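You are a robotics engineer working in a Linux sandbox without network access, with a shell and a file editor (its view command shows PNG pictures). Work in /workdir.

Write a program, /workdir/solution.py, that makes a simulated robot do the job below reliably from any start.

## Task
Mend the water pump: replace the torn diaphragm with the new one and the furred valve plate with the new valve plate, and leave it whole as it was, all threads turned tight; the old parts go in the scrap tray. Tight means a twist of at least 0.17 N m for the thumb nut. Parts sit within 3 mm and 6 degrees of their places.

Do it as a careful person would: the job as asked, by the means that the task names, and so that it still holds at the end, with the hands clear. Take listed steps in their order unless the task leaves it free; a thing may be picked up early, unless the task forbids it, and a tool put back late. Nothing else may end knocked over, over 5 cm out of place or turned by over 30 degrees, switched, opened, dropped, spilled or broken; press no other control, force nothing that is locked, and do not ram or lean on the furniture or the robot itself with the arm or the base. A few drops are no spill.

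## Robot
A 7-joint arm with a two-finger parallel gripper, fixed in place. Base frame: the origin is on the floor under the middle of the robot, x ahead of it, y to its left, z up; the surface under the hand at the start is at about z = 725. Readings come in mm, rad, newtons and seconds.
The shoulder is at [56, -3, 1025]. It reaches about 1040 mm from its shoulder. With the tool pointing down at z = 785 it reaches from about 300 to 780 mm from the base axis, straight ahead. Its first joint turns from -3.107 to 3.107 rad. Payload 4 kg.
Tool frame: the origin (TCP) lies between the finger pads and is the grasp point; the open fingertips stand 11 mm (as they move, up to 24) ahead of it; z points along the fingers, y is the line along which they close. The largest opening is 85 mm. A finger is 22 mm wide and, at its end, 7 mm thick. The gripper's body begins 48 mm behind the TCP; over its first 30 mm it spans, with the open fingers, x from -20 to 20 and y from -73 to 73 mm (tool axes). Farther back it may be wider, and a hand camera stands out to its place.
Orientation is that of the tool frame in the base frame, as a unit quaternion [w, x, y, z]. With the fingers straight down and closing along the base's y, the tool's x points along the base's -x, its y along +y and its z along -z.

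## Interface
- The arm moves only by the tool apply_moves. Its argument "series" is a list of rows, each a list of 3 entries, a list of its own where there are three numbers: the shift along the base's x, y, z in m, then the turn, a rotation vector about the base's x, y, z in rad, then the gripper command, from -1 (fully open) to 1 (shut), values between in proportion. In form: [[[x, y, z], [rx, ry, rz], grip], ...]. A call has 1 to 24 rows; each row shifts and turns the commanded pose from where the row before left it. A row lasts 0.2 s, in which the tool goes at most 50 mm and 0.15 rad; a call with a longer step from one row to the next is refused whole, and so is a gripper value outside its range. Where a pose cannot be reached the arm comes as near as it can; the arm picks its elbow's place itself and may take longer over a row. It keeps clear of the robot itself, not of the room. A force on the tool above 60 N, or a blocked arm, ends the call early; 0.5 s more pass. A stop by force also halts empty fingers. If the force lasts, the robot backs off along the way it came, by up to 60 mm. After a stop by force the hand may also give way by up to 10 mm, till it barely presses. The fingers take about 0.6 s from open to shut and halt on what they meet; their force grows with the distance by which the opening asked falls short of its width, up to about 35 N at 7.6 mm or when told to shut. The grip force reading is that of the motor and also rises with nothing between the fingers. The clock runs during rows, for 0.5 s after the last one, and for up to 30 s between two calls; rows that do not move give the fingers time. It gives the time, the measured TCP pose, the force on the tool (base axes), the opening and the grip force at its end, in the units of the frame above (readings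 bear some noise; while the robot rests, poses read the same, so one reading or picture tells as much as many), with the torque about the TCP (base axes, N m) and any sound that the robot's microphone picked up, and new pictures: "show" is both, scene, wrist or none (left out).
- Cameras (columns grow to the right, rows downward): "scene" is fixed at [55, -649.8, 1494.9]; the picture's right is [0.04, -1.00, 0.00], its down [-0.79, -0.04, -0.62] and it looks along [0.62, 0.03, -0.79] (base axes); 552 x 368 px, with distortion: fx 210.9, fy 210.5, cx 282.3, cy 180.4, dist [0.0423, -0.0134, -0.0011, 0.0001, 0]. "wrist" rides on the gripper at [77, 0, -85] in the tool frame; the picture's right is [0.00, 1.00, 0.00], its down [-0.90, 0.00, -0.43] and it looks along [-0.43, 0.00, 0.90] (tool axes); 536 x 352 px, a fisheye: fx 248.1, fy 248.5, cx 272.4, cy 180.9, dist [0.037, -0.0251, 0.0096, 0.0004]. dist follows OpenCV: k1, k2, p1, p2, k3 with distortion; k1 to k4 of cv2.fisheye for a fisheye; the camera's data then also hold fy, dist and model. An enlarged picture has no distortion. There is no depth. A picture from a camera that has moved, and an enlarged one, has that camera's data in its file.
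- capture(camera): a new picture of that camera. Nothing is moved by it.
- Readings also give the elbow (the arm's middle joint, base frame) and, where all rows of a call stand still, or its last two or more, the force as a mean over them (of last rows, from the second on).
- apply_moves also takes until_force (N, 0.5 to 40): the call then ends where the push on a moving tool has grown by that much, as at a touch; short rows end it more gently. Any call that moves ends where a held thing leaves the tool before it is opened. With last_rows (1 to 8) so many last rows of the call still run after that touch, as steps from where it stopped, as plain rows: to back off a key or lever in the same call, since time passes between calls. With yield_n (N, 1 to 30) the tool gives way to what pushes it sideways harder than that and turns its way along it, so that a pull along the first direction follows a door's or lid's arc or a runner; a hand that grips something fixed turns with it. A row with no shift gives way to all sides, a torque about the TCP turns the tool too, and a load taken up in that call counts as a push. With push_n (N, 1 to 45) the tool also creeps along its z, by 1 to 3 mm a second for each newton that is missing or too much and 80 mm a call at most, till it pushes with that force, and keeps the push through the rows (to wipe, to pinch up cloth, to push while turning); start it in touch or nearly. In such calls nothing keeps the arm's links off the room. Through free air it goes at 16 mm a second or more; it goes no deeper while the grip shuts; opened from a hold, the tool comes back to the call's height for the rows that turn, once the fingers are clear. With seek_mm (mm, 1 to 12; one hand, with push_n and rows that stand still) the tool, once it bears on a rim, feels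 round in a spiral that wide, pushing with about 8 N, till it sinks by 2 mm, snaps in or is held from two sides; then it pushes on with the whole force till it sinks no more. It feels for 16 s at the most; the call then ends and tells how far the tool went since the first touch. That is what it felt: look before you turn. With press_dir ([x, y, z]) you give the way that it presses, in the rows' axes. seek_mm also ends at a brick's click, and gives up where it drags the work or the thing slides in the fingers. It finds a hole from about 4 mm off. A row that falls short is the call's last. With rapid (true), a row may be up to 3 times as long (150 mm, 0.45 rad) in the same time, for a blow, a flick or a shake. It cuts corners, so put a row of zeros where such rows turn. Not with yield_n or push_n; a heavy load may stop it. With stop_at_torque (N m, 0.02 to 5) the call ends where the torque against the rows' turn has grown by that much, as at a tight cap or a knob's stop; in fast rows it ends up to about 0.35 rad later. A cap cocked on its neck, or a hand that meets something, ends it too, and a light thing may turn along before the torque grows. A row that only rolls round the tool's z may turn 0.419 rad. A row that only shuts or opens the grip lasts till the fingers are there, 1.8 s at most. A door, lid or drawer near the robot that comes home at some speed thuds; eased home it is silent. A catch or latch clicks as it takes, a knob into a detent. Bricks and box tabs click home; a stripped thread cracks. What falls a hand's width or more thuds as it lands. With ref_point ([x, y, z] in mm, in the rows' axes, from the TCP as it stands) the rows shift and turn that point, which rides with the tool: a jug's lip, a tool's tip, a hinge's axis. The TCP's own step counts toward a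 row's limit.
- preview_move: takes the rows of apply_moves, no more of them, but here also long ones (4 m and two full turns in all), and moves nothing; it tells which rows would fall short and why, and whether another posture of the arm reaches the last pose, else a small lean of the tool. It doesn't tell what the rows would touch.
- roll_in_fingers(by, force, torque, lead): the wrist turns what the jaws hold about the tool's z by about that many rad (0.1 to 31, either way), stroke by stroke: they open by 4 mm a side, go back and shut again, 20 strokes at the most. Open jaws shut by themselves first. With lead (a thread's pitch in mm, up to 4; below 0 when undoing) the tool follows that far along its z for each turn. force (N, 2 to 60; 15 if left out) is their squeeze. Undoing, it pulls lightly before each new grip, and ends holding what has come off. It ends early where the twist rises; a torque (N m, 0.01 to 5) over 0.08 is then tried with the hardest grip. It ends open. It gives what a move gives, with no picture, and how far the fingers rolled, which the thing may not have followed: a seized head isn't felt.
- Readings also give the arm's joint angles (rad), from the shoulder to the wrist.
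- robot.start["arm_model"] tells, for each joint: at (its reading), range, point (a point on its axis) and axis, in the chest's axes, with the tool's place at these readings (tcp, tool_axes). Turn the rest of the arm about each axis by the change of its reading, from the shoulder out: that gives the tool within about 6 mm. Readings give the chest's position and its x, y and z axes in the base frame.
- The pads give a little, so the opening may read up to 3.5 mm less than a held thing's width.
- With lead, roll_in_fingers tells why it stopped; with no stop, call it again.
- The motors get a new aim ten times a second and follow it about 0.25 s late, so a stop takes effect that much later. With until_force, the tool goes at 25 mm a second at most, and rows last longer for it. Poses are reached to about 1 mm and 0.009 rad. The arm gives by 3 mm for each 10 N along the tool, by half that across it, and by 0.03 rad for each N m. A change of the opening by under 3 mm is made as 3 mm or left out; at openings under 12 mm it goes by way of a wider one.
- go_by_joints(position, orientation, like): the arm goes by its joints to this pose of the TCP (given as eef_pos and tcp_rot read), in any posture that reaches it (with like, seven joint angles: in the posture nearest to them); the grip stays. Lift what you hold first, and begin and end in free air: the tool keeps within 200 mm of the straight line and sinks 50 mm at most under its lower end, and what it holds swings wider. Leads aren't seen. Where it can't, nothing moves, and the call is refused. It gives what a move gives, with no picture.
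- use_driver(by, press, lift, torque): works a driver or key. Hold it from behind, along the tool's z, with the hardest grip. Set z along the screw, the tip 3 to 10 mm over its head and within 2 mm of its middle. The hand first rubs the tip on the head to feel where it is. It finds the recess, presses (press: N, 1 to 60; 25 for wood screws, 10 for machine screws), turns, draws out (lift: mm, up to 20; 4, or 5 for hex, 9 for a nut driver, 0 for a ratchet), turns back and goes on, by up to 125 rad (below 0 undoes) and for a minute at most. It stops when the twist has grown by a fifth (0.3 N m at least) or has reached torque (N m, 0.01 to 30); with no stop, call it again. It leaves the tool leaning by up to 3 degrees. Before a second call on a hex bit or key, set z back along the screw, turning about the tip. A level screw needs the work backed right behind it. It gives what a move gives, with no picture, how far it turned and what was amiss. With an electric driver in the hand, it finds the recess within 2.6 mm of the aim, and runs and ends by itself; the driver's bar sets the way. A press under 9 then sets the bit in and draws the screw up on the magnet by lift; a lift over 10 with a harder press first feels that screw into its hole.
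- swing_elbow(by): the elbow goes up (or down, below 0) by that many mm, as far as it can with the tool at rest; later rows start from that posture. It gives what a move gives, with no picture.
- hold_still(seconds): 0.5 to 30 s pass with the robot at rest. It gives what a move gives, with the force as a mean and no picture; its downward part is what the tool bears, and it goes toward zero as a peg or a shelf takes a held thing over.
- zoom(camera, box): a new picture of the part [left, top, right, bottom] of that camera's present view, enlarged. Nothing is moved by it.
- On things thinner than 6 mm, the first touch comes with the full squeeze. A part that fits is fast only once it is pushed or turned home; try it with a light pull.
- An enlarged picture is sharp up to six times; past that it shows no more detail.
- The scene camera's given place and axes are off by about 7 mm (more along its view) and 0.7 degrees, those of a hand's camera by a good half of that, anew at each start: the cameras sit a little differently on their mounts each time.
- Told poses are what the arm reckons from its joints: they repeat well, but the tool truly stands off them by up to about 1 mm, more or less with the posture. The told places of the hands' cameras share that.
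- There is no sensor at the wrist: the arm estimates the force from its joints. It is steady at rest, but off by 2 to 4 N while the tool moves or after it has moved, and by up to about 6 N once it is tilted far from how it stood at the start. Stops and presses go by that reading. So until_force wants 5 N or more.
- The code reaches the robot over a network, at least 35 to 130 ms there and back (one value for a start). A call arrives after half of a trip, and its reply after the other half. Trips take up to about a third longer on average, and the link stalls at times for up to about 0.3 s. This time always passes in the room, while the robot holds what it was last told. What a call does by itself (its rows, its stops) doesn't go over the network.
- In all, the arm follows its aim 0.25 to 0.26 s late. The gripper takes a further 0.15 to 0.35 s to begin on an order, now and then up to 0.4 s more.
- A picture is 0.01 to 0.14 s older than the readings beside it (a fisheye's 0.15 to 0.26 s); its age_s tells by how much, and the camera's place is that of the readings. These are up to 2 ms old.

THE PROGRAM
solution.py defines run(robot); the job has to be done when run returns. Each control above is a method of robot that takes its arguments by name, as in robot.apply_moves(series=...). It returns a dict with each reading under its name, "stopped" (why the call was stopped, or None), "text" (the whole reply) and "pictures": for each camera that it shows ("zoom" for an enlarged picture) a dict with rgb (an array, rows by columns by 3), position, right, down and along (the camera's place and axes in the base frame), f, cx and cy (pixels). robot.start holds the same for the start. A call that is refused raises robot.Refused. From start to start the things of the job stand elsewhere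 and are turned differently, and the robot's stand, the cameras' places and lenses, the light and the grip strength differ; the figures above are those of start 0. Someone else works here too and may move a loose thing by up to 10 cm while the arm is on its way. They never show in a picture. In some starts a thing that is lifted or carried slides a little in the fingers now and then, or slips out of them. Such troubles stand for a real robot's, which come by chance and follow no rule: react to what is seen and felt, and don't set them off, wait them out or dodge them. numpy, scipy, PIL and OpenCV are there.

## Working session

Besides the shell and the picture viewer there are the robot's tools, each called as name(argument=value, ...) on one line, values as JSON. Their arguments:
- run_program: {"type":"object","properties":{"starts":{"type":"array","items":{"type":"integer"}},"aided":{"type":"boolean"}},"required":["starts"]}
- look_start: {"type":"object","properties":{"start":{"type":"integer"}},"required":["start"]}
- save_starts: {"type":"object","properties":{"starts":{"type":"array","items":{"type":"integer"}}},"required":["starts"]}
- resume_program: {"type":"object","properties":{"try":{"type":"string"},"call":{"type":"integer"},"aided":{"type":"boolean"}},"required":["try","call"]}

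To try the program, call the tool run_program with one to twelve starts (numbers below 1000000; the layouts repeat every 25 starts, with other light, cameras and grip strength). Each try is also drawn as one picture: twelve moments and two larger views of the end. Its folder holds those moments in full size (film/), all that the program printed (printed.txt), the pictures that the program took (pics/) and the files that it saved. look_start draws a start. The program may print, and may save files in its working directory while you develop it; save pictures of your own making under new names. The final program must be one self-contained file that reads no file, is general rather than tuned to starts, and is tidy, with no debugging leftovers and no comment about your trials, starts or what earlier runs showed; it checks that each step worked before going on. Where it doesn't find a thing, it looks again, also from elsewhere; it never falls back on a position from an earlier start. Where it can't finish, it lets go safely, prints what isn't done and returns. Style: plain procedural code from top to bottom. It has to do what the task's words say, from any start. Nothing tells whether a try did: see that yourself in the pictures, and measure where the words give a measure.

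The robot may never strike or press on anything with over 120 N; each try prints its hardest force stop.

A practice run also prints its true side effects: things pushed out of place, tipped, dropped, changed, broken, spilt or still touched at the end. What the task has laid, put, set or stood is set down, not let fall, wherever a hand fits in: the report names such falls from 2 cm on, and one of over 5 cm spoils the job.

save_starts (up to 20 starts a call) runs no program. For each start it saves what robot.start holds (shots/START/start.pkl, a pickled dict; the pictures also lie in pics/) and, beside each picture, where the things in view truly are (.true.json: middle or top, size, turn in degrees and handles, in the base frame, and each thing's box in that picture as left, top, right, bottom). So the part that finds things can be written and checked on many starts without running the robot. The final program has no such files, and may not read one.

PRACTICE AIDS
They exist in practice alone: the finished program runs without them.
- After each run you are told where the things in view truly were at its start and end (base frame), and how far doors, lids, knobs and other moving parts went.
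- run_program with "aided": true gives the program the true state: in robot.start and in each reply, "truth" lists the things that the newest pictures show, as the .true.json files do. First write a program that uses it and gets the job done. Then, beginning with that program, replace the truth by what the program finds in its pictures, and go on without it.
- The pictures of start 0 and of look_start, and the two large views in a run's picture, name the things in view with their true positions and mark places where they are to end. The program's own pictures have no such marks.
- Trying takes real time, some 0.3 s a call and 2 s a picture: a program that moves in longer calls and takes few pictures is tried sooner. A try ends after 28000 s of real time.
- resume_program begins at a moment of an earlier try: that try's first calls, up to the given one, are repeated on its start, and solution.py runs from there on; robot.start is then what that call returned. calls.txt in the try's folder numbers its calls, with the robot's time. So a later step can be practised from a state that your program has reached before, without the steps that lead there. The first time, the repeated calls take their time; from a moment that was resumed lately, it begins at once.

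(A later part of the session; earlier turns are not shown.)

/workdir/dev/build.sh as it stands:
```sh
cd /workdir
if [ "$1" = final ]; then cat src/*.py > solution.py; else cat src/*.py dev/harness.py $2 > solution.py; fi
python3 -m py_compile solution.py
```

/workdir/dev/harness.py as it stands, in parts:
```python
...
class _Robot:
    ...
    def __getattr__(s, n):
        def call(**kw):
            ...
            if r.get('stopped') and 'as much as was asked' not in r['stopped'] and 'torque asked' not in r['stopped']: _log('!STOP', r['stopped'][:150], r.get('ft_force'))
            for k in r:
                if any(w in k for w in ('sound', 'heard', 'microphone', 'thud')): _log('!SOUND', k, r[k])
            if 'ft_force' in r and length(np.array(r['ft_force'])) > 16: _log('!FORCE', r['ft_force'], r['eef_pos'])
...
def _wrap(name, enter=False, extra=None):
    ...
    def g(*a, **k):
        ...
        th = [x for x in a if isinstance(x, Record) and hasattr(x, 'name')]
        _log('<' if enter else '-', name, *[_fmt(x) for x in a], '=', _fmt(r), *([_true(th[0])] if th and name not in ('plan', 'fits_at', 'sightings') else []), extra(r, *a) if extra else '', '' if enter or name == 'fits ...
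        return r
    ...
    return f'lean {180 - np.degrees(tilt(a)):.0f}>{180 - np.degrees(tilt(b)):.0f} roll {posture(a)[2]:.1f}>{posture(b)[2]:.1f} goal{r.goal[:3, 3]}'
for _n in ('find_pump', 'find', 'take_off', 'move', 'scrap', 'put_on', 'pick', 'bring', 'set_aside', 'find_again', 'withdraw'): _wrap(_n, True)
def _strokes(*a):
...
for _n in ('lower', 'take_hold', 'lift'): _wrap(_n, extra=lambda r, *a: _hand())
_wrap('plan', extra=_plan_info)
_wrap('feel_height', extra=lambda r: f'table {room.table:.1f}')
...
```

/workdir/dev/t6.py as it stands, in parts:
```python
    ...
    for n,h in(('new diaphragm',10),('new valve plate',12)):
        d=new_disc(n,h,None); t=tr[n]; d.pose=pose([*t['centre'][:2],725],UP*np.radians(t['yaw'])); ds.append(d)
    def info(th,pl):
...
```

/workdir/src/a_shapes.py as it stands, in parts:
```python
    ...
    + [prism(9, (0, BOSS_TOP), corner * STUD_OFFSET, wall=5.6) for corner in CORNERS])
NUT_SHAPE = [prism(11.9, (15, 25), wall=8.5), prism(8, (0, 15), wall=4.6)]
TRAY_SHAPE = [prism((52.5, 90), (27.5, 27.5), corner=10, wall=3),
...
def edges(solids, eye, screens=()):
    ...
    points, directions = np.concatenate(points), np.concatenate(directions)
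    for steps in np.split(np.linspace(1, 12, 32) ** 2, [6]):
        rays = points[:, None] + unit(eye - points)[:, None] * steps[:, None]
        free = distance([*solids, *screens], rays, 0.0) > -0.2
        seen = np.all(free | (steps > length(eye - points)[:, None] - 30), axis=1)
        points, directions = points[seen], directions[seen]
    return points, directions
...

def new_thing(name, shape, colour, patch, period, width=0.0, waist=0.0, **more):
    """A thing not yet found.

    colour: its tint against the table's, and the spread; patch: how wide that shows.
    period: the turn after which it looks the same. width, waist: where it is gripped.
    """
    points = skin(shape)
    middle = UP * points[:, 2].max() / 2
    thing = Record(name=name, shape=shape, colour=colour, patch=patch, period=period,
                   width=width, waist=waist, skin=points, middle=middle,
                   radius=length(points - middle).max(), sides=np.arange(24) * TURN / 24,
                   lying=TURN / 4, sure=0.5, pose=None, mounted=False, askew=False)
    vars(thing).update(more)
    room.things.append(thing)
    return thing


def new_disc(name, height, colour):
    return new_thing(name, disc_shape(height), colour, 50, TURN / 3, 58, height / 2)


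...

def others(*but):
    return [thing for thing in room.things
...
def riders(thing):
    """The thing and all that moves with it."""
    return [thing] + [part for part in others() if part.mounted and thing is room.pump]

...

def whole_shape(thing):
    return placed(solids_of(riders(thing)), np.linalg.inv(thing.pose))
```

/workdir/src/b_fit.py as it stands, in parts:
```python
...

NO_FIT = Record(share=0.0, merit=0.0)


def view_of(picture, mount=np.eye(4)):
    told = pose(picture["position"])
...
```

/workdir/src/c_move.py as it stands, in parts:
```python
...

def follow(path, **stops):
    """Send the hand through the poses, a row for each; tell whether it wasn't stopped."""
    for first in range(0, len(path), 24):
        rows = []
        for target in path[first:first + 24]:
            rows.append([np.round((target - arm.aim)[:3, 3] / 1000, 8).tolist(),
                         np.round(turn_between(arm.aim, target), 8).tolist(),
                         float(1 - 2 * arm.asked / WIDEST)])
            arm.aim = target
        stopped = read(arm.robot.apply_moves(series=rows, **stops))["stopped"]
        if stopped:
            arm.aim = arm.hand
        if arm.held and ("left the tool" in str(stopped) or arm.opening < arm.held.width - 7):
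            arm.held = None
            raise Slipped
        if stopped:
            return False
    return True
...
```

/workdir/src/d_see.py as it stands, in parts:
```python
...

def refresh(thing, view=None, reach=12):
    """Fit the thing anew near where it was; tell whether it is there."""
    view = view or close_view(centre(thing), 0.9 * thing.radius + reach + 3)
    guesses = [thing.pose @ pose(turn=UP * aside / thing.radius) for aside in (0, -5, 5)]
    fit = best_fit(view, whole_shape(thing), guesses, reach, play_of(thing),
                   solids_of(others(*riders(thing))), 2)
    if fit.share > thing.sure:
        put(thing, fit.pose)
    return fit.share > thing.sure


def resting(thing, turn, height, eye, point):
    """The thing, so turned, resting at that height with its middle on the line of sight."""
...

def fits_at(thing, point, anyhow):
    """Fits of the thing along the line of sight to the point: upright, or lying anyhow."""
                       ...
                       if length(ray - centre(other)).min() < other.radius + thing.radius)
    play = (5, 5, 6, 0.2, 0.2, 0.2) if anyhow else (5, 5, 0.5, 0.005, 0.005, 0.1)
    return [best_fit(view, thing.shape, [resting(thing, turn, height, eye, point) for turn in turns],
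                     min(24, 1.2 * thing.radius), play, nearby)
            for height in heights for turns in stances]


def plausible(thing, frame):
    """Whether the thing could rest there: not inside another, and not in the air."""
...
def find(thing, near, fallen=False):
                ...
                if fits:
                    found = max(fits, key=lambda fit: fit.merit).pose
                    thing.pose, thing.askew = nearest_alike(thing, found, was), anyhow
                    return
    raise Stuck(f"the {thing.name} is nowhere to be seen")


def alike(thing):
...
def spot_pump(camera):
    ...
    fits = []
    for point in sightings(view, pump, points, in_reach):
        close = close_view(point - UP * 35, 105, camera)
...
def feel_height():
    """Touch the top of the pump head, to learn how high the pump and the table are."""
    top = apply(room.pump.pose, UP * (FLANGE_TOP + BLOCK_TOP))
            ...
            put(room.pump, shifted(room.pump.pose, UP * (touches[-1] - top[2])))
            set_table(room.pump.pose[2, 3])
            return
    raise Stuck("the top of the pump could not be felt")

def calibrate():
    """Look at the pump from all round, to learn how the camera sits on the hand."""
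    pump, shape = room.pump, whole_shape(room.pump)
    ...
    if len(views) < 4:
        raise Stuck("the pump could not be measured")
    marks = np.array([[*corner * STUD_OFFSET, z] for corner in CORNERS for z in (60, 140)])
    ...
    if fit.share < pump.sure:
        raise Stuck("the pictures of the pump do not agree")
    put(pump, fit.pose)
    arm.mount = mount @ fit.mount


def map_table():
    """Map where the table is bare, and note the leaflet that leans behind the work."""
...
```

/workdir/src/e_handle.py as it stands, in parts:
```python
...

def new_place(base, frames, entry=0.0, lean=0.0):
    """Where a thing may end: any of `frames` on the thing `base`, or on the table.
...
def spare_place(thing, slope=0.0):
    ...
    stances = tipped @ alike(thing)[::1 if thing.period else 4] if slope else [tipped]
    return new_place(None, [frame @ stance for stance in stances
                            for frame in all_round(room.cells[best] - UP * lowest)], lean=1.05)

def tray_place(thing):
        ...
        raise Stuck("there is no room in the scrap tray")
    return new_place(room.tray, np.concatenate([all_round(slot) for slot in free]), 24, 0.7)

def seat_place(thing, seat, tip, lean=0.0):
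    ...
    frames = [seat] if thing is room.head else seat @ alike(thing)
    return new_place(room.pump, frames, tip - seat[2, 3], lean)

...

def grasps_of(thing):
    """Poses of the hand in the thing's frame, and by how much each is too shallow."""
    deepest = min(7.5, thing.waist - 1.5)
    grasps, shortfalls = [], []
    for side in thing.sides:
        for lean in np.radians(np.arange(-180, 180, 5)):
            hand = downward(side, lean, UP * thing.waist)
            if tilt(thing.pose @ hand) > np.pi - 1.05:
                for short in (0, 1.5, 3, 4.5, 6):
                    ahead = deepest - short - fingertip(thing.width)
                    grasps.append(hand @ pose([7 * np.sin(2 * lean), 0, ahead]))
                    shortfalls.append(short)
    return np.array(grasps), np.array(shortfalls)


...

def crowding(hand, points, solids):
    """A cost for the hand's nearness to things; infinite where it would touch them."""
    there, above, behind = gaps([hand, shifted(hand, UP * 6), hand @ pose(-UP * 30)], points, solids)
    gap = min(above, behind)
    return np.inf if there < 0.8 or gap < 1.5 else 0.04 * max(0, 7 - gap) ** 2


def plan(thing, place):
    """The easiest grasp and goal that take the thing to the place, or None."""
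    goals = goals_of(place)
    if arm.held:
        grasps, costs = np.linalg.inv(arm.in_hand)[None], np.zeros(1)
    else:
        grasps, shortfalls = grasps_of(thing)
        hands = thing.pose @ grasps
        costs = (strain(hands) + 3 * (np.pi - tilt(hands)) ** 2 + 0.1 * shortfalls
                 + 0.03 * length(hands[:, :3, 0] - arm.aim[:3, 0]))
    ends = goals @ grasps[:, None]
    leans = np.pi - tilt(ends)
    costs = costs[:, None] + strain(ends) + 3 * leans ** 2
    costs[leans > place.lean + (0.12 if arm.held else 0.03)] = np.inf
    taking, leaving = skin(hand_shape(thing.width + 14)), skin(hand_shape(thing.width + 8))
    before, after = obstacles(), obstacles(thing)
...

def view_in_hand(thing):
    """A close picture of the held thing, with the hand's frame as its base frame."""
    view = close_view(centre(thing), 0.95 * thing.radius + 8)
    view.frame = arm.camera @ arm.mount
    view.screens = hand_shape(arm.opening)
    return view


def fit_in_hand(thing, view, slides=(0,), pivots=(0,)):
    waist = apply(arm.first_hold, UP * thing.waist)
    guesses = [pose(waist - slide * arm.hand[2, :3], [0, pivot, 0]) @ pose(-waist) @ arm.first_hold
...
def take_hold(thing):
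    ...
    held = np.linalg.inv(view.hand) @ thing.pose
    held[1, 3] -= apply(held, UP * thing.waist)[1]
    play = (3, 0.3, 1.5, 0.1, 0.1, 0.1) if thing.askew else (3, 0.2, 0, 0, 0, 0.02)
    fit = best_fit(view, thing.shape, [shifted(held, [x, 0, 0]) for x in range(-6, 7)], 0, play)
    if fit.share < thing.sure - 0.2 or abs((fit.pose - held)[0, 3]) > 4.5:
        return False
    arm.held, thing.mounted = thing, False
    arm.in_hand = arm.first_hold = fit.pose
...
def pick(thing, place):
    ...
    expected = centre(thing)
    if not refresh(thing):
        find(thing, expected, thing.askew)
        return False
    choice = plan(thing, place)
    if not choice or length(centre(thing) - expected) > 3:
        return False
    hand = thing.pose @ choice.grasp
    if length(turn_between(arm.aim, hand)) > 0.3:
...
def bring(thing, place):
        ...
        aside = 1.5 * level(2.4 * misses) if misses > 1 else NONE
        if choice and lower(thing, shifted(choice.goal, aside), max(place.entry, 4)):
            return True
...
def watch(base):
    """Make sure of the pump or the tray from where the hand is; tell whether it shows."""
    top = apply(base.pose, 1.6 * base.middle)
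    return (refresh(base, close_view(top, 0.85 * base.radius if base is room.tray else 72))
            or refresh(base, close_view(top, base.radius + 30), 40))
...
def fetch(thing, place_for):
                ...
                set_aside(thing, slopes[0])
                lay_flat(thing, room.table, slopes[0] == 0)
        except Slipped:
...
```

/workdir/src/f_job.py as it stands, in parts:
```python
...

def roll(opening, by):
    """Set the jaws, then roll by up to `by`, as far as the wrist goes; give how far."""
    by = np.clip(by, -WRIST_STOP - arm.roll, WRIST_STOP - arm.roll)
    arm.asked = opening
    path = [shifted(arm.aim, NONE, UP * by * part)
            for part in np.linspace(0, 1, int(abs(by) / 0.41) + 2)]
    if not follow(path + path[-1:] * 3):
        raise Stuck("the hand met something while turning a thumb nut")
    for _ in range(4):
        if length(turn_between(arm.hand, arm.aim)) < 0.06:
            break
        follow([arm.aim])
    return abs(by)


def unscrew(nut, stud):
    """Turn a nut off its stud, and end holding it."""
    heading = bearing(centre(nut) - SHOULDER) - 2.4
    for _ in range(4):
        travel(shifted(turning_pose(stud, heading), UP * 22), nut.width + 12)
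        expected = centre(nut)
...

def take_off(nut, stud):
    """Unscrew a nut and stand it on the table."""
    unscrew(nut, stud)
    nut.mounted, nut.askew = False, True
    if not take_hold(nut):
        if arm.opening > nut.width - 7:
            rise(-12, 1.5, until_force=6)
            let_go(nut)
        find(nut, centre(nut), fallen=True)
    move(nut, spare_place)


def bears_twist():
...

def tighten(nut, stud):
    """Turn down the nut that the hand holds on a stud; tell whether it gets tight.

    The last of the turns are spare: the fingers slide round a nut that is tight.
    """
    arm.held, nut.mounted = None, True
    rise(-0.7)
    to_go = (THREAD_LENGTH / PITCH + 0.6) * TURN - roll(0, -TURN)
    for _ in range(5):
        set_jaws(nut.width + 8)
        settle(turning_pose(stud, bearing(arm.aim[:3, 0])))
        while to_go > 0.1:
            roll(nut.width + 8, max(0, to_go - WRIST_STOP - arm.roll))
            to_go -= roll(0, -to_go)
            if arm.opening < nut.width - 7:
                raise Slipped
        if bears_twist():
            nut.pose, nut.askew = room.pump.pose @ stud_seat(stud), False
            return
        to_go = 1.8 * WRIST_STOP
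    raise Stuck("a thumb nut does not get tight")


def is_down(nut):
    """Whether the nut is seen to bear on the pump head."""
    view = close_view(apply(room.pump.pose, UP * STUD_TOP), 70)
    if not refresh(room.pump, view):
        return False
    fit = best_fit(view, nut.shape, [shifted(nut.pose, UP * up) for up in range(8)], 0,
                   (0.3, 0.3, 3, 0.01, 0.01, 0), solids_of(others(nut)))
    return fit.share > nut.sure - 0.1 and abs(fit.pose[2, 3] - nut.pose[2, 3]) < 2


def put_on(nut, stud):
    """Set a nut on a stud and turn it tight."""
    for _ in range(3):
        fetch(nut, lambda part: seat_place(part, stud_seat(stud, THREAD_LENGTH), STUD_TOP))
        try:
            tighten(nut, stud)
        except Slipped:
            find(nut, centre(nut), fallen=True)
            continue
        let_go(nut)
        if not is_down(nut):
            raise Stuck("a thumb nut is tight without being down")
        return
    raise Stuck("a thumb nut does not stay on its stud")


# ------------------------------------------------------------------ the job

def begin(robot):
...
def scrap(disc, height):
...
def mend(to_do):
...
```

View /workdir/pics/m.png

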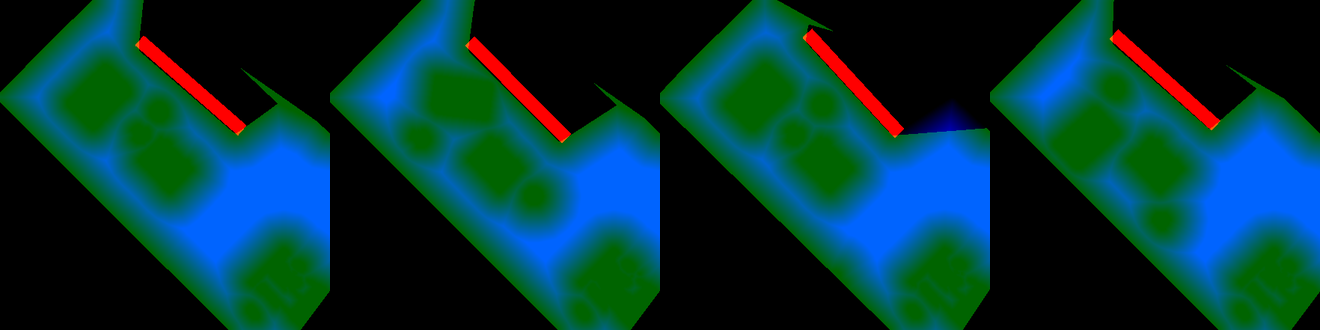

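```bash
cd /workdir && cat > /tmp/a.py <<'EOF'
exec(open('/workdir/dev/off.py').read())
import re
items = []
for key, n in (('refresh thumb nut', 3), ('is_down', 2), ('refresh scrap tray', 2), ('refresh pump  ?=', 1)):
    xs = []
    for f in glob.glob('/workdir/runs/012*/log.txt'):
        for l in open(f):
            if re.search('- ' + key, l) and 'True' in l:
                q, c = min((float(a), int(b)) for a, b in re.findall(r'q(\d\.\d+)@(\d+)', l)); xs.append((q, f.split('/')[-2], c))
    xs.sort(); print(key, xs[:4]); items += [x[1:] for x in xs[:n]]
show(items, 4, 380)
EOF
python3 /tmp/a.py
```

```text
refresh thumb nut [(0.55, '012_start59', 486), (0.58, '012_start58', 466), (0.6, '012_start59', 207), (0.61, '012_start50', 464)]
is_down [(0.46, '012_start59', 529), (0.51, '012_start50', 507), (0.53, '012_start55', 529), (0.54, '012_start54', 517)]
refresh scrap tray [(0.43, '012_start52', 265), (0.5, '012_start54', 253), (0.5, '012_start58', 257), (0.52, '012_start53', 265)]
refresh pump  ?= [(0.46, '012_start59', 529), (0.49, '012_start59', 396), (0.5, '012_start55', 450), (0.5, '012_start59', 326)]
```

View /workdir/pics/m.png

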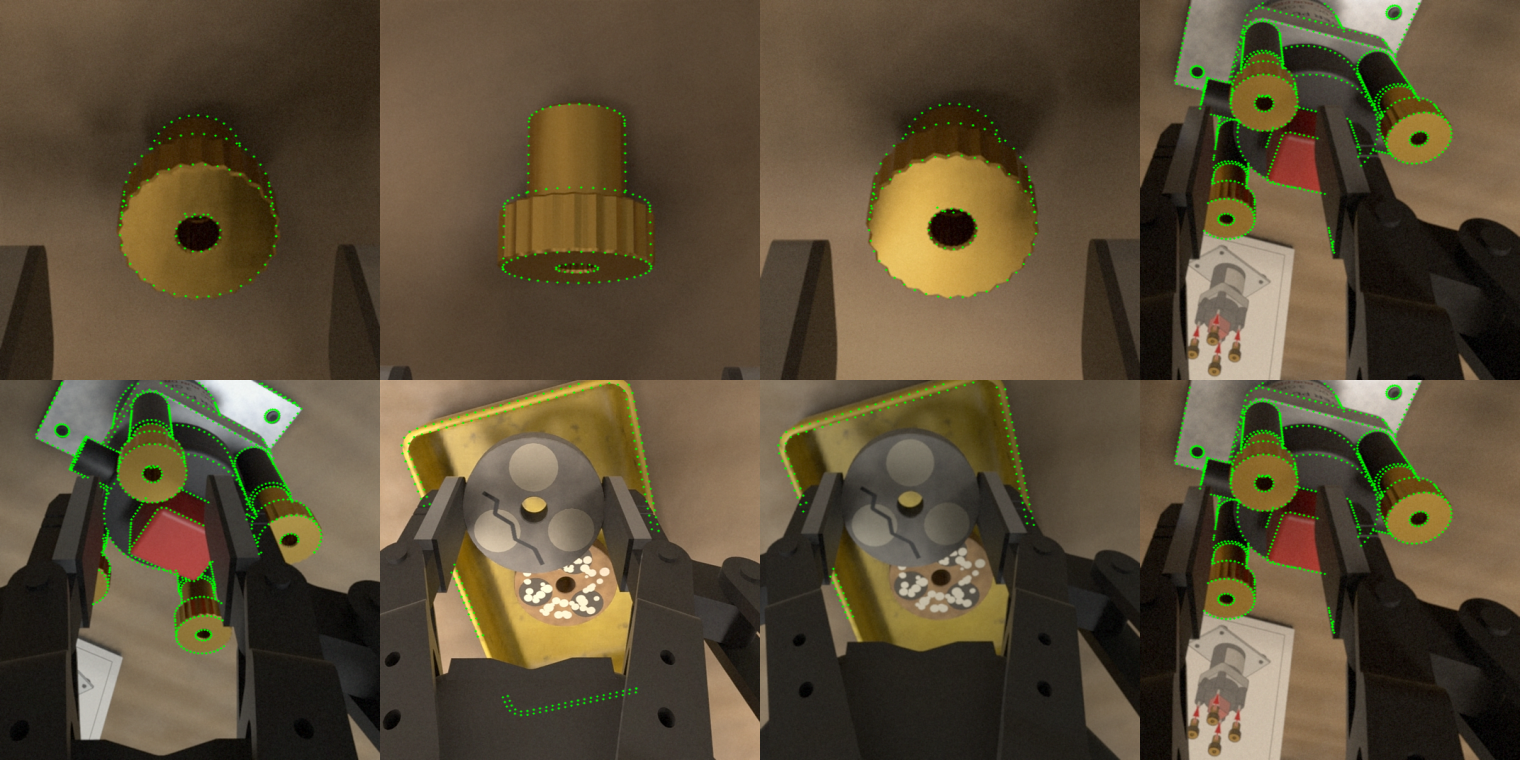

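```bash
cd /workdir && cp -r src /tmp/src_012 && cat > dev/ed.py <<'EOF'
def sub(p, old, new, n=1):
    p = '/workdir/' + p; s = open(p).read()
    assert s.count(old) >= 1 and (n == 0 or s.count(old) == n), (p, old, s.count(old))
    open(p, 'w').write(s.replace(old, new))
def fn(p, name, new):
    import re
    p = '/workdir/' + p; s = open(p).read()
    a = s.index(f'def {name}('); m = re.search(r'\n\n\n', s[a:]); b = a + m.end() if m else len(s)
    open(p, 'w').write(s[:a] + (new.strip('\n') + '\n\n\n' if new.strip() else '') + s[b:])
EOF
cat > /tmp/e.py <<'EOF'
exec(open('/workdir/dev/ed.py').read())
A, B, C, D, E, F = ('src/' + n + '.py' for n in 'a_shapes b_fit c_move d_see e_handle f_job'.split())
sub(A, '''    for steps in np.split(np.linspace(1, 12, 32) ** 2, [6]):
        rays = points[:, None] + unit(eye - points)[:, None] * steps[:, None]
        free = distance([*solids, *screens], rays, 0.0) > -0.2
        seen = np.all(free | (steps > length(eye - points)[:, None] - 30), axis=1)
''', '''    from_point, from_eye = np.linspace(1, 12, 32) ** 2, -np.arange(40.0, 140, 8)
    for steps in (from_point[:6], from_point[6:], from_eye):
        whole = length(eye - points)[:, None]
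        steps = np.where(steps > 0, steps, whole + steps)
        rays = points[:, None] + unit(eye - points)[:, None] * steps[..., None]
        free = distance([*solids, *screens], rays, 0.0) > -0.2
        seen = np.all(free | (steps < 1) | (steps > whole - 30), axis=1)
''')
sub(A, 'prism(11.9, (15, 25), wall=8.5)', 'prism(12.1, (15, 25), wall=8.7)')
fn(A, 'new_thing', '''
def new_thing(name, shape, colour, patch, period, width=0.0, waist=0.0, **more):
    """A thing not yet found.

    colour: its tint against the table's, and the spread; patch: how wide that shows.
    period: the turn after which it looks the same; lying: its tilt when on its side.
    width, waist, sides: how wide it is gripped, how high, and from where.
    sure: the share of its edges that must show; doubt: what is let off in poor light.
    on: the thing that it moves with.
    """
    points = skin(shape)
    middle = UP * points[:, 2].max() / 2
    thing = Record(name=name, shape=shape, colour=colour, patch=patch, period=period,
                   width=width, waist=waist, skin=points, middle=middle,
                   radius=length(points - middle).max(), sides=np.arange(24) * TURN / 24,
                   lying=TURN / 4, soft=False, sure=0.5, doubt=0.0, pose=None, on=None)
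    vars(thing).update(more)
    room.things.append(thing)
    return thing
''')
fn(A, 'new_disc', '''
def new_disc(name, height, colour, **more):
    return new_thing(name, disc_shape(height), colour, 50, TURN / 3, 58, height / 2, **more)
''')
sub(A, '''def others(*but):''', '''def askew(thing):
    return tilt(thing.pose) > 0.04


def others(*but):''')
sub(A, 'if part.mounted and thing is room.pump]', 'if part.on is thing]')
sub(A, '''def whole_shape(thing):''', '''def lay_flat(thing, height):
    put(thing, pose([*thing.pose[:2, 3], height], UP * bearing(thing.pose[:3, 0])))


def whole_shape(thing):''')

fn(C, 'follow', '''
def follow(path, **stops):
    """Send the hand through the poses, a row for each; tell whether it wasn't stopped."""
    for first in range(0, len(path), 24):
        poses = [arm.aim, *path[first:first + 24]]
        rows = [[np.round((after - before)[:3, 3] / 1000, 8).tolist(),
                 np.round(turn_between(before, after), 8).tolist(),
                 float(1 - 2 * arm.asked / WIDEST)] for before, after in zip(poses, poses[1:])]
        stopped = read(arm.robot.apply_moves(series=rows, **stops))["stopped"]
        arm.aim = arm.hand if stopped else poses[-1]
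        if arm.held and ("left the tool" in str(stopped) or arm.opening < arm.held.width / 2):
            arm.held = None
            raise Slipped("a part slipped out of the fingers")
        if stopped:
            return False
    return True
''')

fn(D, 'sightings', '''
def sightings(view, thing, points, likelihood, count):
    """The places among the points that show the thing's colour, likeliest first."""
    known = np.zeros(view.picture["rgb"].shape[:2], np.float32)
    for other in others(*riders(thing)):
        pixels = project(view.picture, view.frame, apply(other.pose, other.skin))
        cv2.fillConvexPoly(known, cv2.convexHull(np.int32(pixels)), 1)
    known = sample(known, project(view.picture, view.frame, points))
    match = length(tints(view, points)[..., :2] - thing.colour[:2]) < thing.colour[2]
    share, unexplained = (
        cv2.GaussianBlur(np.float32(match * (likelihood > 0) * weight), (0, 0), thing.patch / 3 / CELL)
        for weight in (1, 1 - 0.9 * known))
    scores = (share > 0.12) * (np.minimum(unexplained, 0.25) + 0.25 * unexplained) * likelihood
    found = []
    while scores.max() > 0 and len(found) < count:
        found.append(points[np.unravel_index(scores.argmax(), scores.shape)])
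        scores[length(points - found[-1]) < 0.8 * thing.patch + 8] = 0
    return found
''')
fn(D, 'play_of', '''
def at_rest(thing, frame, eye):
    """Mend a fitted pose by how the thing must rest: in a stance of its own, on something."""
    middle = apply(frame, thing.middle)
    for slope in (0, thing.lying, np.pi):
        if abs(slope - tilt(frame)) < 2.5 / thing.radius:
            turn = unit(np.cross(UP, frame[:3, 2])) * (slope - tilt(frame))
            frame = pose(middle, turn) @ pose(-middle) @ frame
    points = apply(frame, thing.skin)
    feet = points[points[:, 2] < points[:, 2].min() + 1.5]
    shifts = unit(middle - eye) * np.arange(-10, 10, 0.3)[:, None]
    free = distance(obstacles(thing), feet + shifts[:, None]).min(1) > 0
    return shifted(frame, next(iter(shifts[1:][free[:-1] & ~free[1:]]), NONE))
''')
fn(D, 'refresh', '''
def refresh(thing, view=None, reach=12):
    """Fit the thing anew near where it was; tell whether it is there."""
    view = view or close_view(centre(thing), 0.9 * thing.radius + reach + 3)
    guesses = [shifted(thing.pose, NONE, UP * aside / thing.radius) for aside in (0, -5, 5)]
    fit = best_fit(view, whole_shape(thing), guesses, reach, LOOSE if askew(thing) else STANDING,
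                   solids_of(others(*riders(thing))), 2)
    if fit.share < thing.sure - thing.doubt:
        return False
    put(thing, at_rest(thing, fit.pose, view.frame[:3, 3]) if askew(thing) else fit.pose)
    return True
''')
sub(B, 'NO_FIT = Record(share=0.0, merit=0.0)\n', 'NO_FIT = Record(share=0.0, merit=0.0)\nSTANDING = (4, 4, 0.4, 0.003, 0.003, 0.1)  # plays, as fine_pose takes them\nLOOSE = (5, 5, 5, 0.18, 0.18, 0.18)\n')
sub(D, '''    play = (5, 5, 6, 0.2, 0.2, 0.2) if anyhow else (5, 5, 0.5, 0.005, 0.005, 0.1)
    return [best_fit(view, thing.shape, [resting(thing, turn, height, eye, point) for turn in turns],
                     min(24, 1.2 * thing.radius), play, nearby)
            for height in heights for turns in stances]
''', '''    fits = [best_fit(view, thing.shape, [resting(thing, turn, height, eye, point) for turn in turns],
                     min(24, 1.2 * thing.radius), LOOSE if anyhow else STANDING, nearby)
            for height in heights for turns in stances]
    fits = [fit for fit in fits if fit.share > thing.sure + 0.03]
    for fit in fits if anyhow else ():
        fit.pose = at_rest(thing, fit.pose, eye)
    return [fit for fit in fits if plausible(thing, fit.pose, eye)]
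''')
fn(D, 'plausible', '')
sub(D, 'def fits_at(', '''def plausible(thing, frame, eye):
    """Whether the thing could be there: not in the air, in another, or just a known twin."""
    ray = unit(apply(frame, thing.middle) - eye)
    twins = [other for other in others() if other.width == thing.width
             and length(np.cross(centre(other) - eye, ray)) < 7
             and not 8 < frame[2, 3] - other.pose[2, 3] < 14]
    return not twins and -7 < distance(obstacles(), apply(frame, thing.skin)).min() < 6


def fits_at(''')
fn(D, 'find', '''
def find(thing, near, anyhow):
    """Search the table for a thing, from above `near` and then from all round."""
    was = thing.pose
    for part in riders(thing):
        part.pose, part.on = None, None
    near = np.array([near[0], near[1], room.table])
    likelihood = room.top * np.exp(-length(room.cells - near) / (1000 if was is None else 250))
    outward = bearing(near - SHOULDER)
    for aside, away, count in ((np.pi, 60, 4), (-1.7, 190, 6), (1.7, 190, 9),
                               (0, 90, 25), (np.pi, 230, 25), (-2.4, 120, 25)):
        if not look_from(near + away * level(outward + aside) + UP * 350, near):
            continue
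        for point in sightings(wide_view(), thing, room.cells + thing.middle, likelihood, count):
            fits = fits_at(thing, point, anyhow)
            if fits:
                thing.pose = nearest_alike(thing, max(fits, key=lambda fit: fit.merit).pose, was)
                return
    raise Stuck(f"the {thing.name} is nowhere to be seen")


def find_moved_pump():
    pump, place = room.pump, centre(room.pump)
    for aside in (np.pi, 1.7, -1.7):
        if look_from(place + 80 * level(bearing(place - SHOULDER) + aside) + UP * 330, place):
            guesses = [shifted(pump.pose, shift, UP * angle) for angle in np.arange(-0.6, 0.7, 0.1)
                       for shift in grid(NONE, 80, 80).reshape(-1, 3)]
            fit = best_fit(close_view(place, 220), whole_shape(pump), guesses, 40, STANDING)
            if fit.share > pump.sure:
                put(pump, fit.pose)
                return
    raise Stuck("the pump is nowhere to be seen")


def find_again(thing):
    """Search, from higher up, for a thing that did not show where it was."""
    place, base = centre(thing), thing.on
    if thing is room.pump:
        find_moved_pump()
    else:
        find(thing, place, thing is not room.tray)
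    if length(centre(thing) - place) < 3:
        thing.on, thing.doubt = base, min(0.18, thing.doubt + 0.06)
''')
sub(D, 'sightings(view, pump, points, in_reach)', 'sightings(view, pump, points, in_reach, 9)')
sub(D, '''    """Touch the top of the pump head, to learn how high the pump and the table are."""''', '''    """Touch the top of the pump head, to learn the table's height; tell whether it was met."""''')
sub(D, '''            set_table(room.pump.pose[2, 3])
            return
    raise Stuck("the top of the pump could not be felt")''', '''            set_table(room.pump.pose[2, 3])
            return True
    return False''')
sub(D, '''    """Look at the pump from all round, to learn how the camera sits on the hand."""''', '''    """Learn from pictures all round the pump how the camera sits; tell whether they agree."""''')
sub(D, '''        raise Stuck("the pump could not be measured")''', '''        return False''')
sub(D, '''        raise Stuck("the pictures of the pump do not agree")
    put(pump, fit.pose)
    arm.mount = mount @ fit.mount
''', '''        return False
    put(pump, fit.pose)
    arm.mount = mount @ fit.mount
    return True
''')

fn(E, 'new_place', '''
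def new_place(base, frames, entry, slack, lean):
    """Where a thing may end: any of `frames` on the thing `base`, or on the table.

    It may meet the base from `entry` mm above on, and can slide the last `slack` mm by
    itself. The hand may lean there by `lean`.
    """
    return Record(base=base, frames=np.array(frames), entry=entry, slack=slack, lean=lean)
''')
sub(E, '''    return new_place(None, [frame @ stance for stance in stances
                            for frame in all_round(room.cells[best] - UP * lowest)], lean=1.05)''',
'''    return new_place(None, [frame @ stance for stance in stances
                            for frame in all_round(room.cells[best] - UP * lowest)], 4, 7, 0.85)''')
sub(E, '''    return new_place(room.tray, np.concatenate([all_round(slot) for slot in free]), 24, 0.7)''',
'''    frames = np.concatenate([all_round(slot) for slot in free])
    flipped = frames @ pose(2 * thing.middle, [np.pi, 0, 0])
    return new_place(room.tray, [*frames, *flipped], 24, 7, 0.7)''')
sub(E, '''    return new_place(room.pump, frames, tip - seat[2, 3], lean)''', '''    entry = tip - seat[2, 3]
    return new_place(room.pump, frames, entry, min(entry - 4, 14), lean)''')
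fn(E, 'grasps_of', '''
def grasps_of(thing):
    """Poses of the hand in the thing's frame, and what each costs for being a poor hold."""
    deepest = min(7.5, thing.waist - 1.5) - fingertip(thing.width)
    leans = np.radians(np.arange(-180, 180, 5))
    holds = [(downward(side, lean, UP * thing.waist) @ pose([7 * np.sin(2 * lean), 0, 0]), 0.0)
             for side in thing.sides for lean in leans]
    if askew(thing) and abs(2 * thing.middle[2] - thing.width) < 2:
        by_the_ends = pose(thing.middle, [TURN / 4, 0, 0])
        holds += [(by_the_ends @ downward(side, lean), 1.0) for side in (0, np.pi) for lean in leans]
    options = [(hand @ pose(UP * (deepest - short)), cost + 0.1 * short) for hand, cost in holds
               if tilt(thing.pose @ hand) > np.pi - 1.05 for short in (0, 1.5, 3, 4.5, 6)]
    return [np.array(column) for column in zip(*options)] or (np.zeros((0, 4, 4)), np.zeros(0))
''')
fn(E, 'crowding', '''
def crowding(hand, points, solids):
    """A cost for the hand's nearness to things; infinite where it would run into them."""
    there, above, behind = gaps([hand, shifted(hand, UP * 6), hand @ pose(-UP * 30)], points, solids)
    gap = min(above, behind)
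    if gap < 1.5 or (there < 0.8 and not arm.held):
        return np.inf
    return 0.04 * max(0, 7 - gap) ** 2


def awkwardness(hands, most_lean):
    leans = np.pi - tilt(hands)
    return np.where(leans < most_lean, strain(hands) + 3 * leans ** 2 + 4 * leans ** 4, np.inf)
''')
sub(E, '''        grasps, shortfalls = grasps_of(thing)
        hands = thing.pose @ grasps
        costs = (strain(hands) + 3 * (np.pi - tilt(hands)) ** 2 + 0.1 * shortfalls
                 + 0.03 * length(hands[:, :3, 0] - arm.aim[:3, 0]))
    ends = goals @ grasps[:, None]
    leans = np.pi - tilt(ends)
    costs = costs[:, None] + strain(ends) + 3 * leans ** 2
    costs[leans > place.lean + (0.12 if arm.held else 0.03)] = np.inf
''', '''        grasps, costs = grasps_of(thing)
        hands = thing.pose @ grasps
        costs += awkwardness(hands, np.pi) + 0.03 * length(hands[:, :3, 0] - arm.aim[:3, 0])
    ends = goals @ grasps[:, None]
    costs = costs[:, None] + awkwardness(ends, place.lean + (0.16 if arm.held else 0.05))
''')
fn(E, 'view_in_hand', '''
def view_in_hand(thing):
    """A close picture of the held thing, in the hand's frame and with any squash undone."""
    view = close_view(centre(thing), 0.95 * thing.radius + 8)
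    squash = arm.opening / thing.width if thing.soft else 1
    view.frame = arm.camera @ arm.mount
    view.frame[1, :3] *= squash
    view.screens = hand_shape(arm.opening / squash)
    return view
''')
sub(E, '''    held[1, 3] -= apply(held, UP * thing.waist)[1]
    play = (3, 0.3, 1.5, 0.1, 0.1, 0.1) if thing.askew else (3, 0.2, 0, 0, 0, 0.02)
''', '''    held[1, 3] -= apply(held, thing.middle)[1]
    play = (3, 0.3, 0.5, 0.02, 0.02, 0.02) if askew(thing) else (3, 0.2, 0, 0, 0, 0.02)
''')
sub(E, 'arm.held, thing.mounted = thing, False', 'arm.held, thing.on = thing, None')
sub(E, '''    if not refresh(thing):
        find(thing, expected, thing.askew)
        return False
''', '''    if not refresh(thing):
        if thing.on and not watch(thing.on):
            find_again(thing.on)
        if length(centre(thing) - expected) < 3:
            find_again(thing)
        return False
''')
fn(E, 'lower', '''
def lower(thing, goal, place):
    """Lower the held thing to the goal by feel; tell whether it may be let go there."""
    hand = goal @ np.linalg.inv(arm.in_hand)
    settle(shifted(hand, UP * (place.entry + 3)))
    for force in (6, 7, 9):
        rise(hand[2, 3] - 5 - arm.aim[2, 3], 1.5, until_force=force)
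        left = thing.pose[2, 3] - goal[2, 3]
        if left < 2.2 or (left > place.entry - 3 and force > 6):
            break
    if left < max(2.2, place.slack):
        return True
    rise(hand[2, 3] + place.entry + 14 - arm.aim[2, 3], 4)
    return False
''')
sub(E, 'lower(thing, shifted(choice.goal, aside), max(place.entry, 4))', 'lower(thing, shifted(choice.goal, aside), place)')
sub(E, '''    top = apply(base.pose, 1.6 * base.middle)
''', '''    lay_flat(base, room.table)
    top = apply(base.pose, 1.6 * base.middle)
''')
for n in ('set_aside', 'lay_flat', 'find_again', 'move', 'sits', 'in_tray'): fn(E, n, '')
fn(E, 'fetch', '''
def release(thing, place):
    """Let go of the thing at the place, and see how it has come to rest."""
    let_go(thing)
    if tilt(thing.pose) < 0.25:
        lay_flat(thing, goals_of(place)[0][2, 3] if place.base else room.table)
    on_pump = place.base is room.pump
    view = close_view(centre(thing), 68 if on_pump else thing.radius + 12)
    if on_pump:
        refresh(room.pump, view)
    fit = best_fit(view, thing.shape, [thing.pose], 8, (3, 3, 2, 0.04, 0.04, 0.1),
                   solids_of(others(thing)))
    if fit.share < thing.sure - thing.doubt:
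        find_again(thing)
    elif tilt(fit.pose) > 0.07 or abs(fit.pose[2, 3] - thing.pose[2, 3]) > 2.5:
        thing.pose = at_rest(thing, fit.pose, view.frame[:3, 3]) if not on_pump else fit.pose
    else:
        refresh(thing, view)


def sits(thing, place):
    """Whether the thing is at the place: anyhow in the tray, upright, or true in its seat."""
    if place.base is room.tray:
        inside = apply(np.linalg.inv(room.tray.pose) @ thing.pose, thing.skin)
        return np.all(np.abs(inside) < (53, 90, 30))
    return not askew(thing) and (not place.base or any(
        length((goal - thing.pose)[:3, 3]) < 2.4 and length(turn_between(goal, thing.pose)) < 0.07
        for goal in goals_of(place)))


def way_down(thing):
    """The spare place that leaves the thing as near to upright as one grasp can."""
    for slope in (0, 0.15, *(thing.lying + np.array([0, -0.35, 0.3, 0.6])), np.pi):
        place = spare_place(thing, slope)
        if plan(thing, place):
            return place
    raise Stuck(f"the hand can't get at the {thing.name}")


def set_aside(thing):
    """Put the held thing down on a spare spot of the table."""
    for _ in range(4):
        place = way_down(thing)
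        if bring(thing, place):
            release(thing, place)
            return
        room.space[length(room.cells - place.frames[0][:3, 3]) < 50] = 0
    raise Stuck(f"the {thing.name} could not be put down")


def fetch(thing, place_for):
    """Take the thing to its place and hold it there, whatever befalls it; give the place.

    Where no one grasp suits both ends, it is put down and taken anew in between.
    """
    for _ in range(24):
        try:
            place = place_for(thing)
            if (askew(thing) and place.base is room.pump) or not plan(thing, place):
                if arm.held or pick(thing, way_down(thing)):
                    set_aside(thing)
            elif arm.held or pick(thing, place):
                if bring(thing, place):
                    return place
                set_aside(thing)
                if place.base:
                    find_again(place.base)
        except Slipped:
            find_again(thing)
    raise Stuck(f"the {thing.name} could not be brought to its place")


def move(thing, place_for):
    """Take the thing to its place, let go, and see that it lies there as it should."""
    for _ in range(4):
        place = fetch(thing, place_for)
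        release(thing, place)
        if sits(thing, place):
            thing.on = place.base
            return
    raise Stuck(f"the {thing.name} does not sit in its place")
''')

fn(F, 'roll', '''
def roll(opening, by):
    """Set the jaws, then roll by up to `by`, as far as the wrist goes; give how far."""
    by = np.clip(by, -WRIST_STOP - arm.roll, WRIST_STOP - arm.roll)
    arm.asked = opening
    for step in (0.41, 0.14):  # long rows are taken only right round the tool's axis
        path = [shifted(arm.aim, NONE, UP * by * part)
                for part in np.linspace(0, 1, int(abs(by) / step) + 2)]
        try:
            if not follow(path + path[-1:] * 3):
                raise Stuck("the hand met something while turning a thumb nut")
            break
        except arm.robot.Refused:
            continue
    for _ in range(4):
        if length(turn_between(arm.hand, arm.aim)) < 0.06:
            break
        follow([arm.aim])
    return abs(by)
''')
fn(F, 'take_off', '''
def take_off(nut, stud):
    """Unscrew a nut and stand it on the table."""
    unscrew(nut, stud)
    nut.on = None
    if not take_hold(nut):
        if arm.opening > nut.width / 2:
            rise(-12, 1.5, until_force=6)
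            let_go(nut)
        find_again(nut)
    move(nut, spare_place)
''')
fn(F, 'tighten', '''
def tighten(nut, stud):
    """Turn down the nut that the hand holds on a stud; tell whether it gets tight.

    The last of the turns are spare: the fingers slide round a nut that is tight.
    """
    arm.held = None
    rise(-0.7)
    axis = centre(nut)
    angles = np.arange(0, min(3.0, arm.roll + WRIST_STOP + 0.2), 0.14)
    follow([pose(axis, -UP * angle) @ pose(-axis) @ arm.aim for angle in angles])
    to_go = (THREAD_LENGTH / PITCH + 0.6) * TURN - angles[-1]
    for _ in range(5):
        set_jaws(nut.width + 8)
        settle(turning_pose(stud, bearing(arm.aim[:3, 0])))
        while to_go > 1.2:
            roll(nut.width + 8, TURN)
            to_go -= roll(0, -to_go)
            if arm.opening < nut.width / 2:
                raise Slipped("a thumb nut fell off its stud")
        nut.pose, nut.on = room.pump.pose @ stud_seat(stud), room.pump
        if bears_twist():
            return True
        to_go = 4.0
    return False
''')
fn(F, 'is_down', '''
def is_down(nut):
    """Whether the nut is seen to bear on the pump head, from here or from elsewhere."""
    for aside in (np.pi, 1.7, -1.7, None):
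        top = apply(room.pump.pose, UP * STUD_TOP)
        view = close_view(top, 70)
        if refresh(room.pump, view):
            fit = best_fit(view, nut.shape, [shifted(nut.pose, UP * up) for up in range(8)], 0,
                           (0.3, 0.3, 3, 0.01, 0.01, 0), solids_of(others(nut)))
            if fit.share > nut.sure - 0.1 and abs(fit.pose[2, 3] - nut.pose[2, 3]) < 2:
                return True
        if aside is not None:
            look_from(top + 110 * level(bearing(top - SHOULDER) + aside) + UP * 170, top)
    return False
''')
fn(F, 'put_on', '''
def put_on(nut, stud):
    """Set a nut on a stud and turn it down; tell whether it ends tight on the pump head."""
    for _ in range(3):
        if nut.on:
            take_off(nut, stud)
        fetch(nut, lambda part: seat_place(part, stud_seat(stud, THREAD_LENGTH), STUD_TOP))
        try:
            tight = tighten(nut, stud)
        except Slipped:
            find_again(nut)
            continue
        let_go(nut)
        if tight and is_down(nut):
            return True
    return False
''')
sub(F, 'pose=pose(UP * FLANGE_TOP), mounted=True)', 'pose=pose(UP * FLANGE_TOP), on=room.pump)')
sub(F, 'lying=1.32, pose=stud_seat(stud), mounted=True)', 'lying=1.31, pose=stud_seat(stud), on=room.pump)')
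sub(F, 'play_of(disc), solids_of', 'STANDING, solids_of')
sub(F, 'disc.pose, disc.mounted = fit.pose, True', 'disc.pose, disc.on = fit.pose, room.pump')
sub(F, 'old_diaphragm.pose, old_diaphragm.mounted = room.pump.pose @ pose(UP * FLANGE_TOP), True', 'old_diaphragm.pose, old_diaphragm.on = room.pump.pose @ pose(UP * FLANGE_TOP), room.pump')
sub(F, '(0.42, 0.53, 0.25))', '(0.42, 0.53, 0.25), soft=True)')
sub(F, '"torn diaphragm", 10, (-0.14, -0.16, 0.13))', '"torn diaphragm", 10, (-0.14, -0.16, 0.13), soft=True)')
sub(F, '''    find_pump()
    feel_height()
    calibrate()
    map_table()
    for thing in (room.tray, new_diaphragm, new_plate):
        find(thing, centre(room.pump))
''', '''    measure_pump()
    map_table()
    for thing in (room.tray, new_diaphragm, new_plate):
        find(thing, centre(room.pump), False)
''')
sub(D, 'def map_table():', '''def measure_pump():
    for _ in range(3):
        find_pump()
        if feel_height() and calibrate():
            return
    raise Stuck("the pump could not be measured")


def map_table():''')
sub(F, '''    for stud, nut in enumerate(room.nuts):
        put_on(nut, stud)
    to_do.pop(0)
''', '''    if not all([put_on(nut, stud) for stud, nut in enumerate(room.nuts)]):
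        raise Stuck("a thumb nut does not get tight")
    to_do.pop(0)
''')
# riders of a thing that is searched for move with it
sub(D, '''    was = thing.pose
    for part in riders(thing):
        part.pose, part.on = None, None
''', '''    was, thing.pose, thing.on = thing.pose, None, None
''')
sub(D, '''                thing.pose = nearest_alike(thing, max(fits, key=lambda fit: fit.merit).pose, was)
                return
''', '''                found = max(fits, key=lambda fit: fit.merit).pose
                thing.pose = found if was is None else was
                put(thing, min(found @ alike(thing),
                               key=lambda option: length(turn_between(option, thing.pose))))
                return
''')
fn(D, 'nearest_alike', '')
H = 'dev/harness.py'
sub(H, "'set_aside', 'find_again', 'withdraw')", "'set_aside', 'find_again', 'withdraw', 'release')")
sub(H, "            for k in r:\n", "            if 'as much as was asked' in str(r.get('stopped')): _H.fits.append(f\"F{r['ft_force']}z{r['eef_pos'][2]}\".replace(' ', ''))\n            for k in r:\n")
sub(H, "'' if enter or name == 'fits_at' else ' '.join(_H.fits[n:])", "'' if enter else ' '.join(x if k == 0 or name != 'fits_at' else x[2:5] for k, x in enumerate(_H.fits[n:]))")
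sub(H, "_wrap('plan', extra=_plan_info)", "_plan = plan\ndef plan(thing, place):\n    t = _time.time(); r = _plan(thing, place); s = _plan_info(r, thing, place)\n    if s[:12] != getattr(_H, 'last', '')[:12] or _time.time() - t > 8: _log('- plan', thing.name, f'slope{np.degrees(tilt(place.frames[0])):.0f}', s, f'{_time.time() - t:.0f}s')\n    _H.last = s\n    return r")
EOF
python3 /tmp/e.py && grep -n -E 'mounted|\.askew|play_of|fallen' src/*.py; cat > dev/x_drop.py <<'EOF'
_rng = None
_travel, _follow = travel, follow
def travel(target, opening=None):
    global _rng
    if _rng is None: _rng = np.random.default_rng(int(arm.robot.start['pictures']['wrist']['rgb'].sum()))
    thing = arm.held
    if thing and _H.dropped < 7 and getattr(thing, 'drops', 0) < 2 and _rng.random() < (0.3 if 'nut' in thing.name else 0.45):
        points = np.concatenate([skin(hand_shape(arm.opening)), apply(arm.in_hand, arm.held.skin)])
        up, onward = route(target, points, 0); path = up + onward
        ks = [k for k, p in enumerate(path) if p[2, 3] > room.table + 80]
        if ks:
            k = ks[_rng.integers(len(ks))]; _H.dropped += 1; thing.drops = getattr(thing, 'drops', 0) + 1
            follow(path[:k + 1]); arm.held = None; set_jaws(thing.width + 8); set_jaws(0)
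            _log('!DROP', thing.name, f'row {k}/{len(path)}', _true(thing), 'pump', centre(room.pump))
            raise Slipped('induced')
    return _travel(target, opening)
EOF
cat dev/t6.py | head -50
```

```text
from off import *
import off, json
class Fake: pass
for s in range(12):
    r=Fake(); r.start=pickle.load(open(f'/workdir/shots/{s}/start.pkl','rb')); begin(r)
    run=[x for x in RUNS if '008' in x and int(x.split('start')[1])%25==s][0]
    tr={t['name']:t for n in('start_scene','survey0','survey1','survey2') for t in pickle.load(open(f'{run}/{n}.tru','rb'))}
    put(room.pump,pumppose(run)); t=tr['scrap']; room.tray.pose=pose(np.array(t['top'])-4*UP,UP*np.radians(t['yaw']))
    for x in [room.head]+room.nuts: x.pose=None
    ds=[]
    for n,h in(('new diaphragm',10),('new valve plate',12)):
        d=new_disc(n,h,None); t=tr[n]; d.pose=pose([*t['centre'][:2],725],UP*np.radians(t['yaw'])); ds.append(d)
    def info(th,pl):
        t0=time.time(); c=plan(th,pl)
        if not c: return f'NONE {time.time()-t0:.1f}s'
        a,b=th.pose@c.grasp,c.goal@c.grasp; return f'{180-np.degrees(tilt(a)):.0f}deg r{posture(a)[2]:.1f}>{posture(b)[2]:.1f} {time.time()-t0:.1f}s'
    out=[info(d,seat_place(d,pose(UP*(82+10*k)),PIN_TOP,.3)) for k,d in enumerate(ds)]
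    for h,z in((12,92),(10,82)):
        o=new_disc('old',h,None); o.pose=room.pump.pose@pose(UP*z); pl=tray_place(o); out.append(info(o,pl)); c=plan(o,pl); o.pose=c.goal if c else goals_of(pl)[0]
    print(s,' | '.join(out))
print(len(skin(hand_shape(70))))
```

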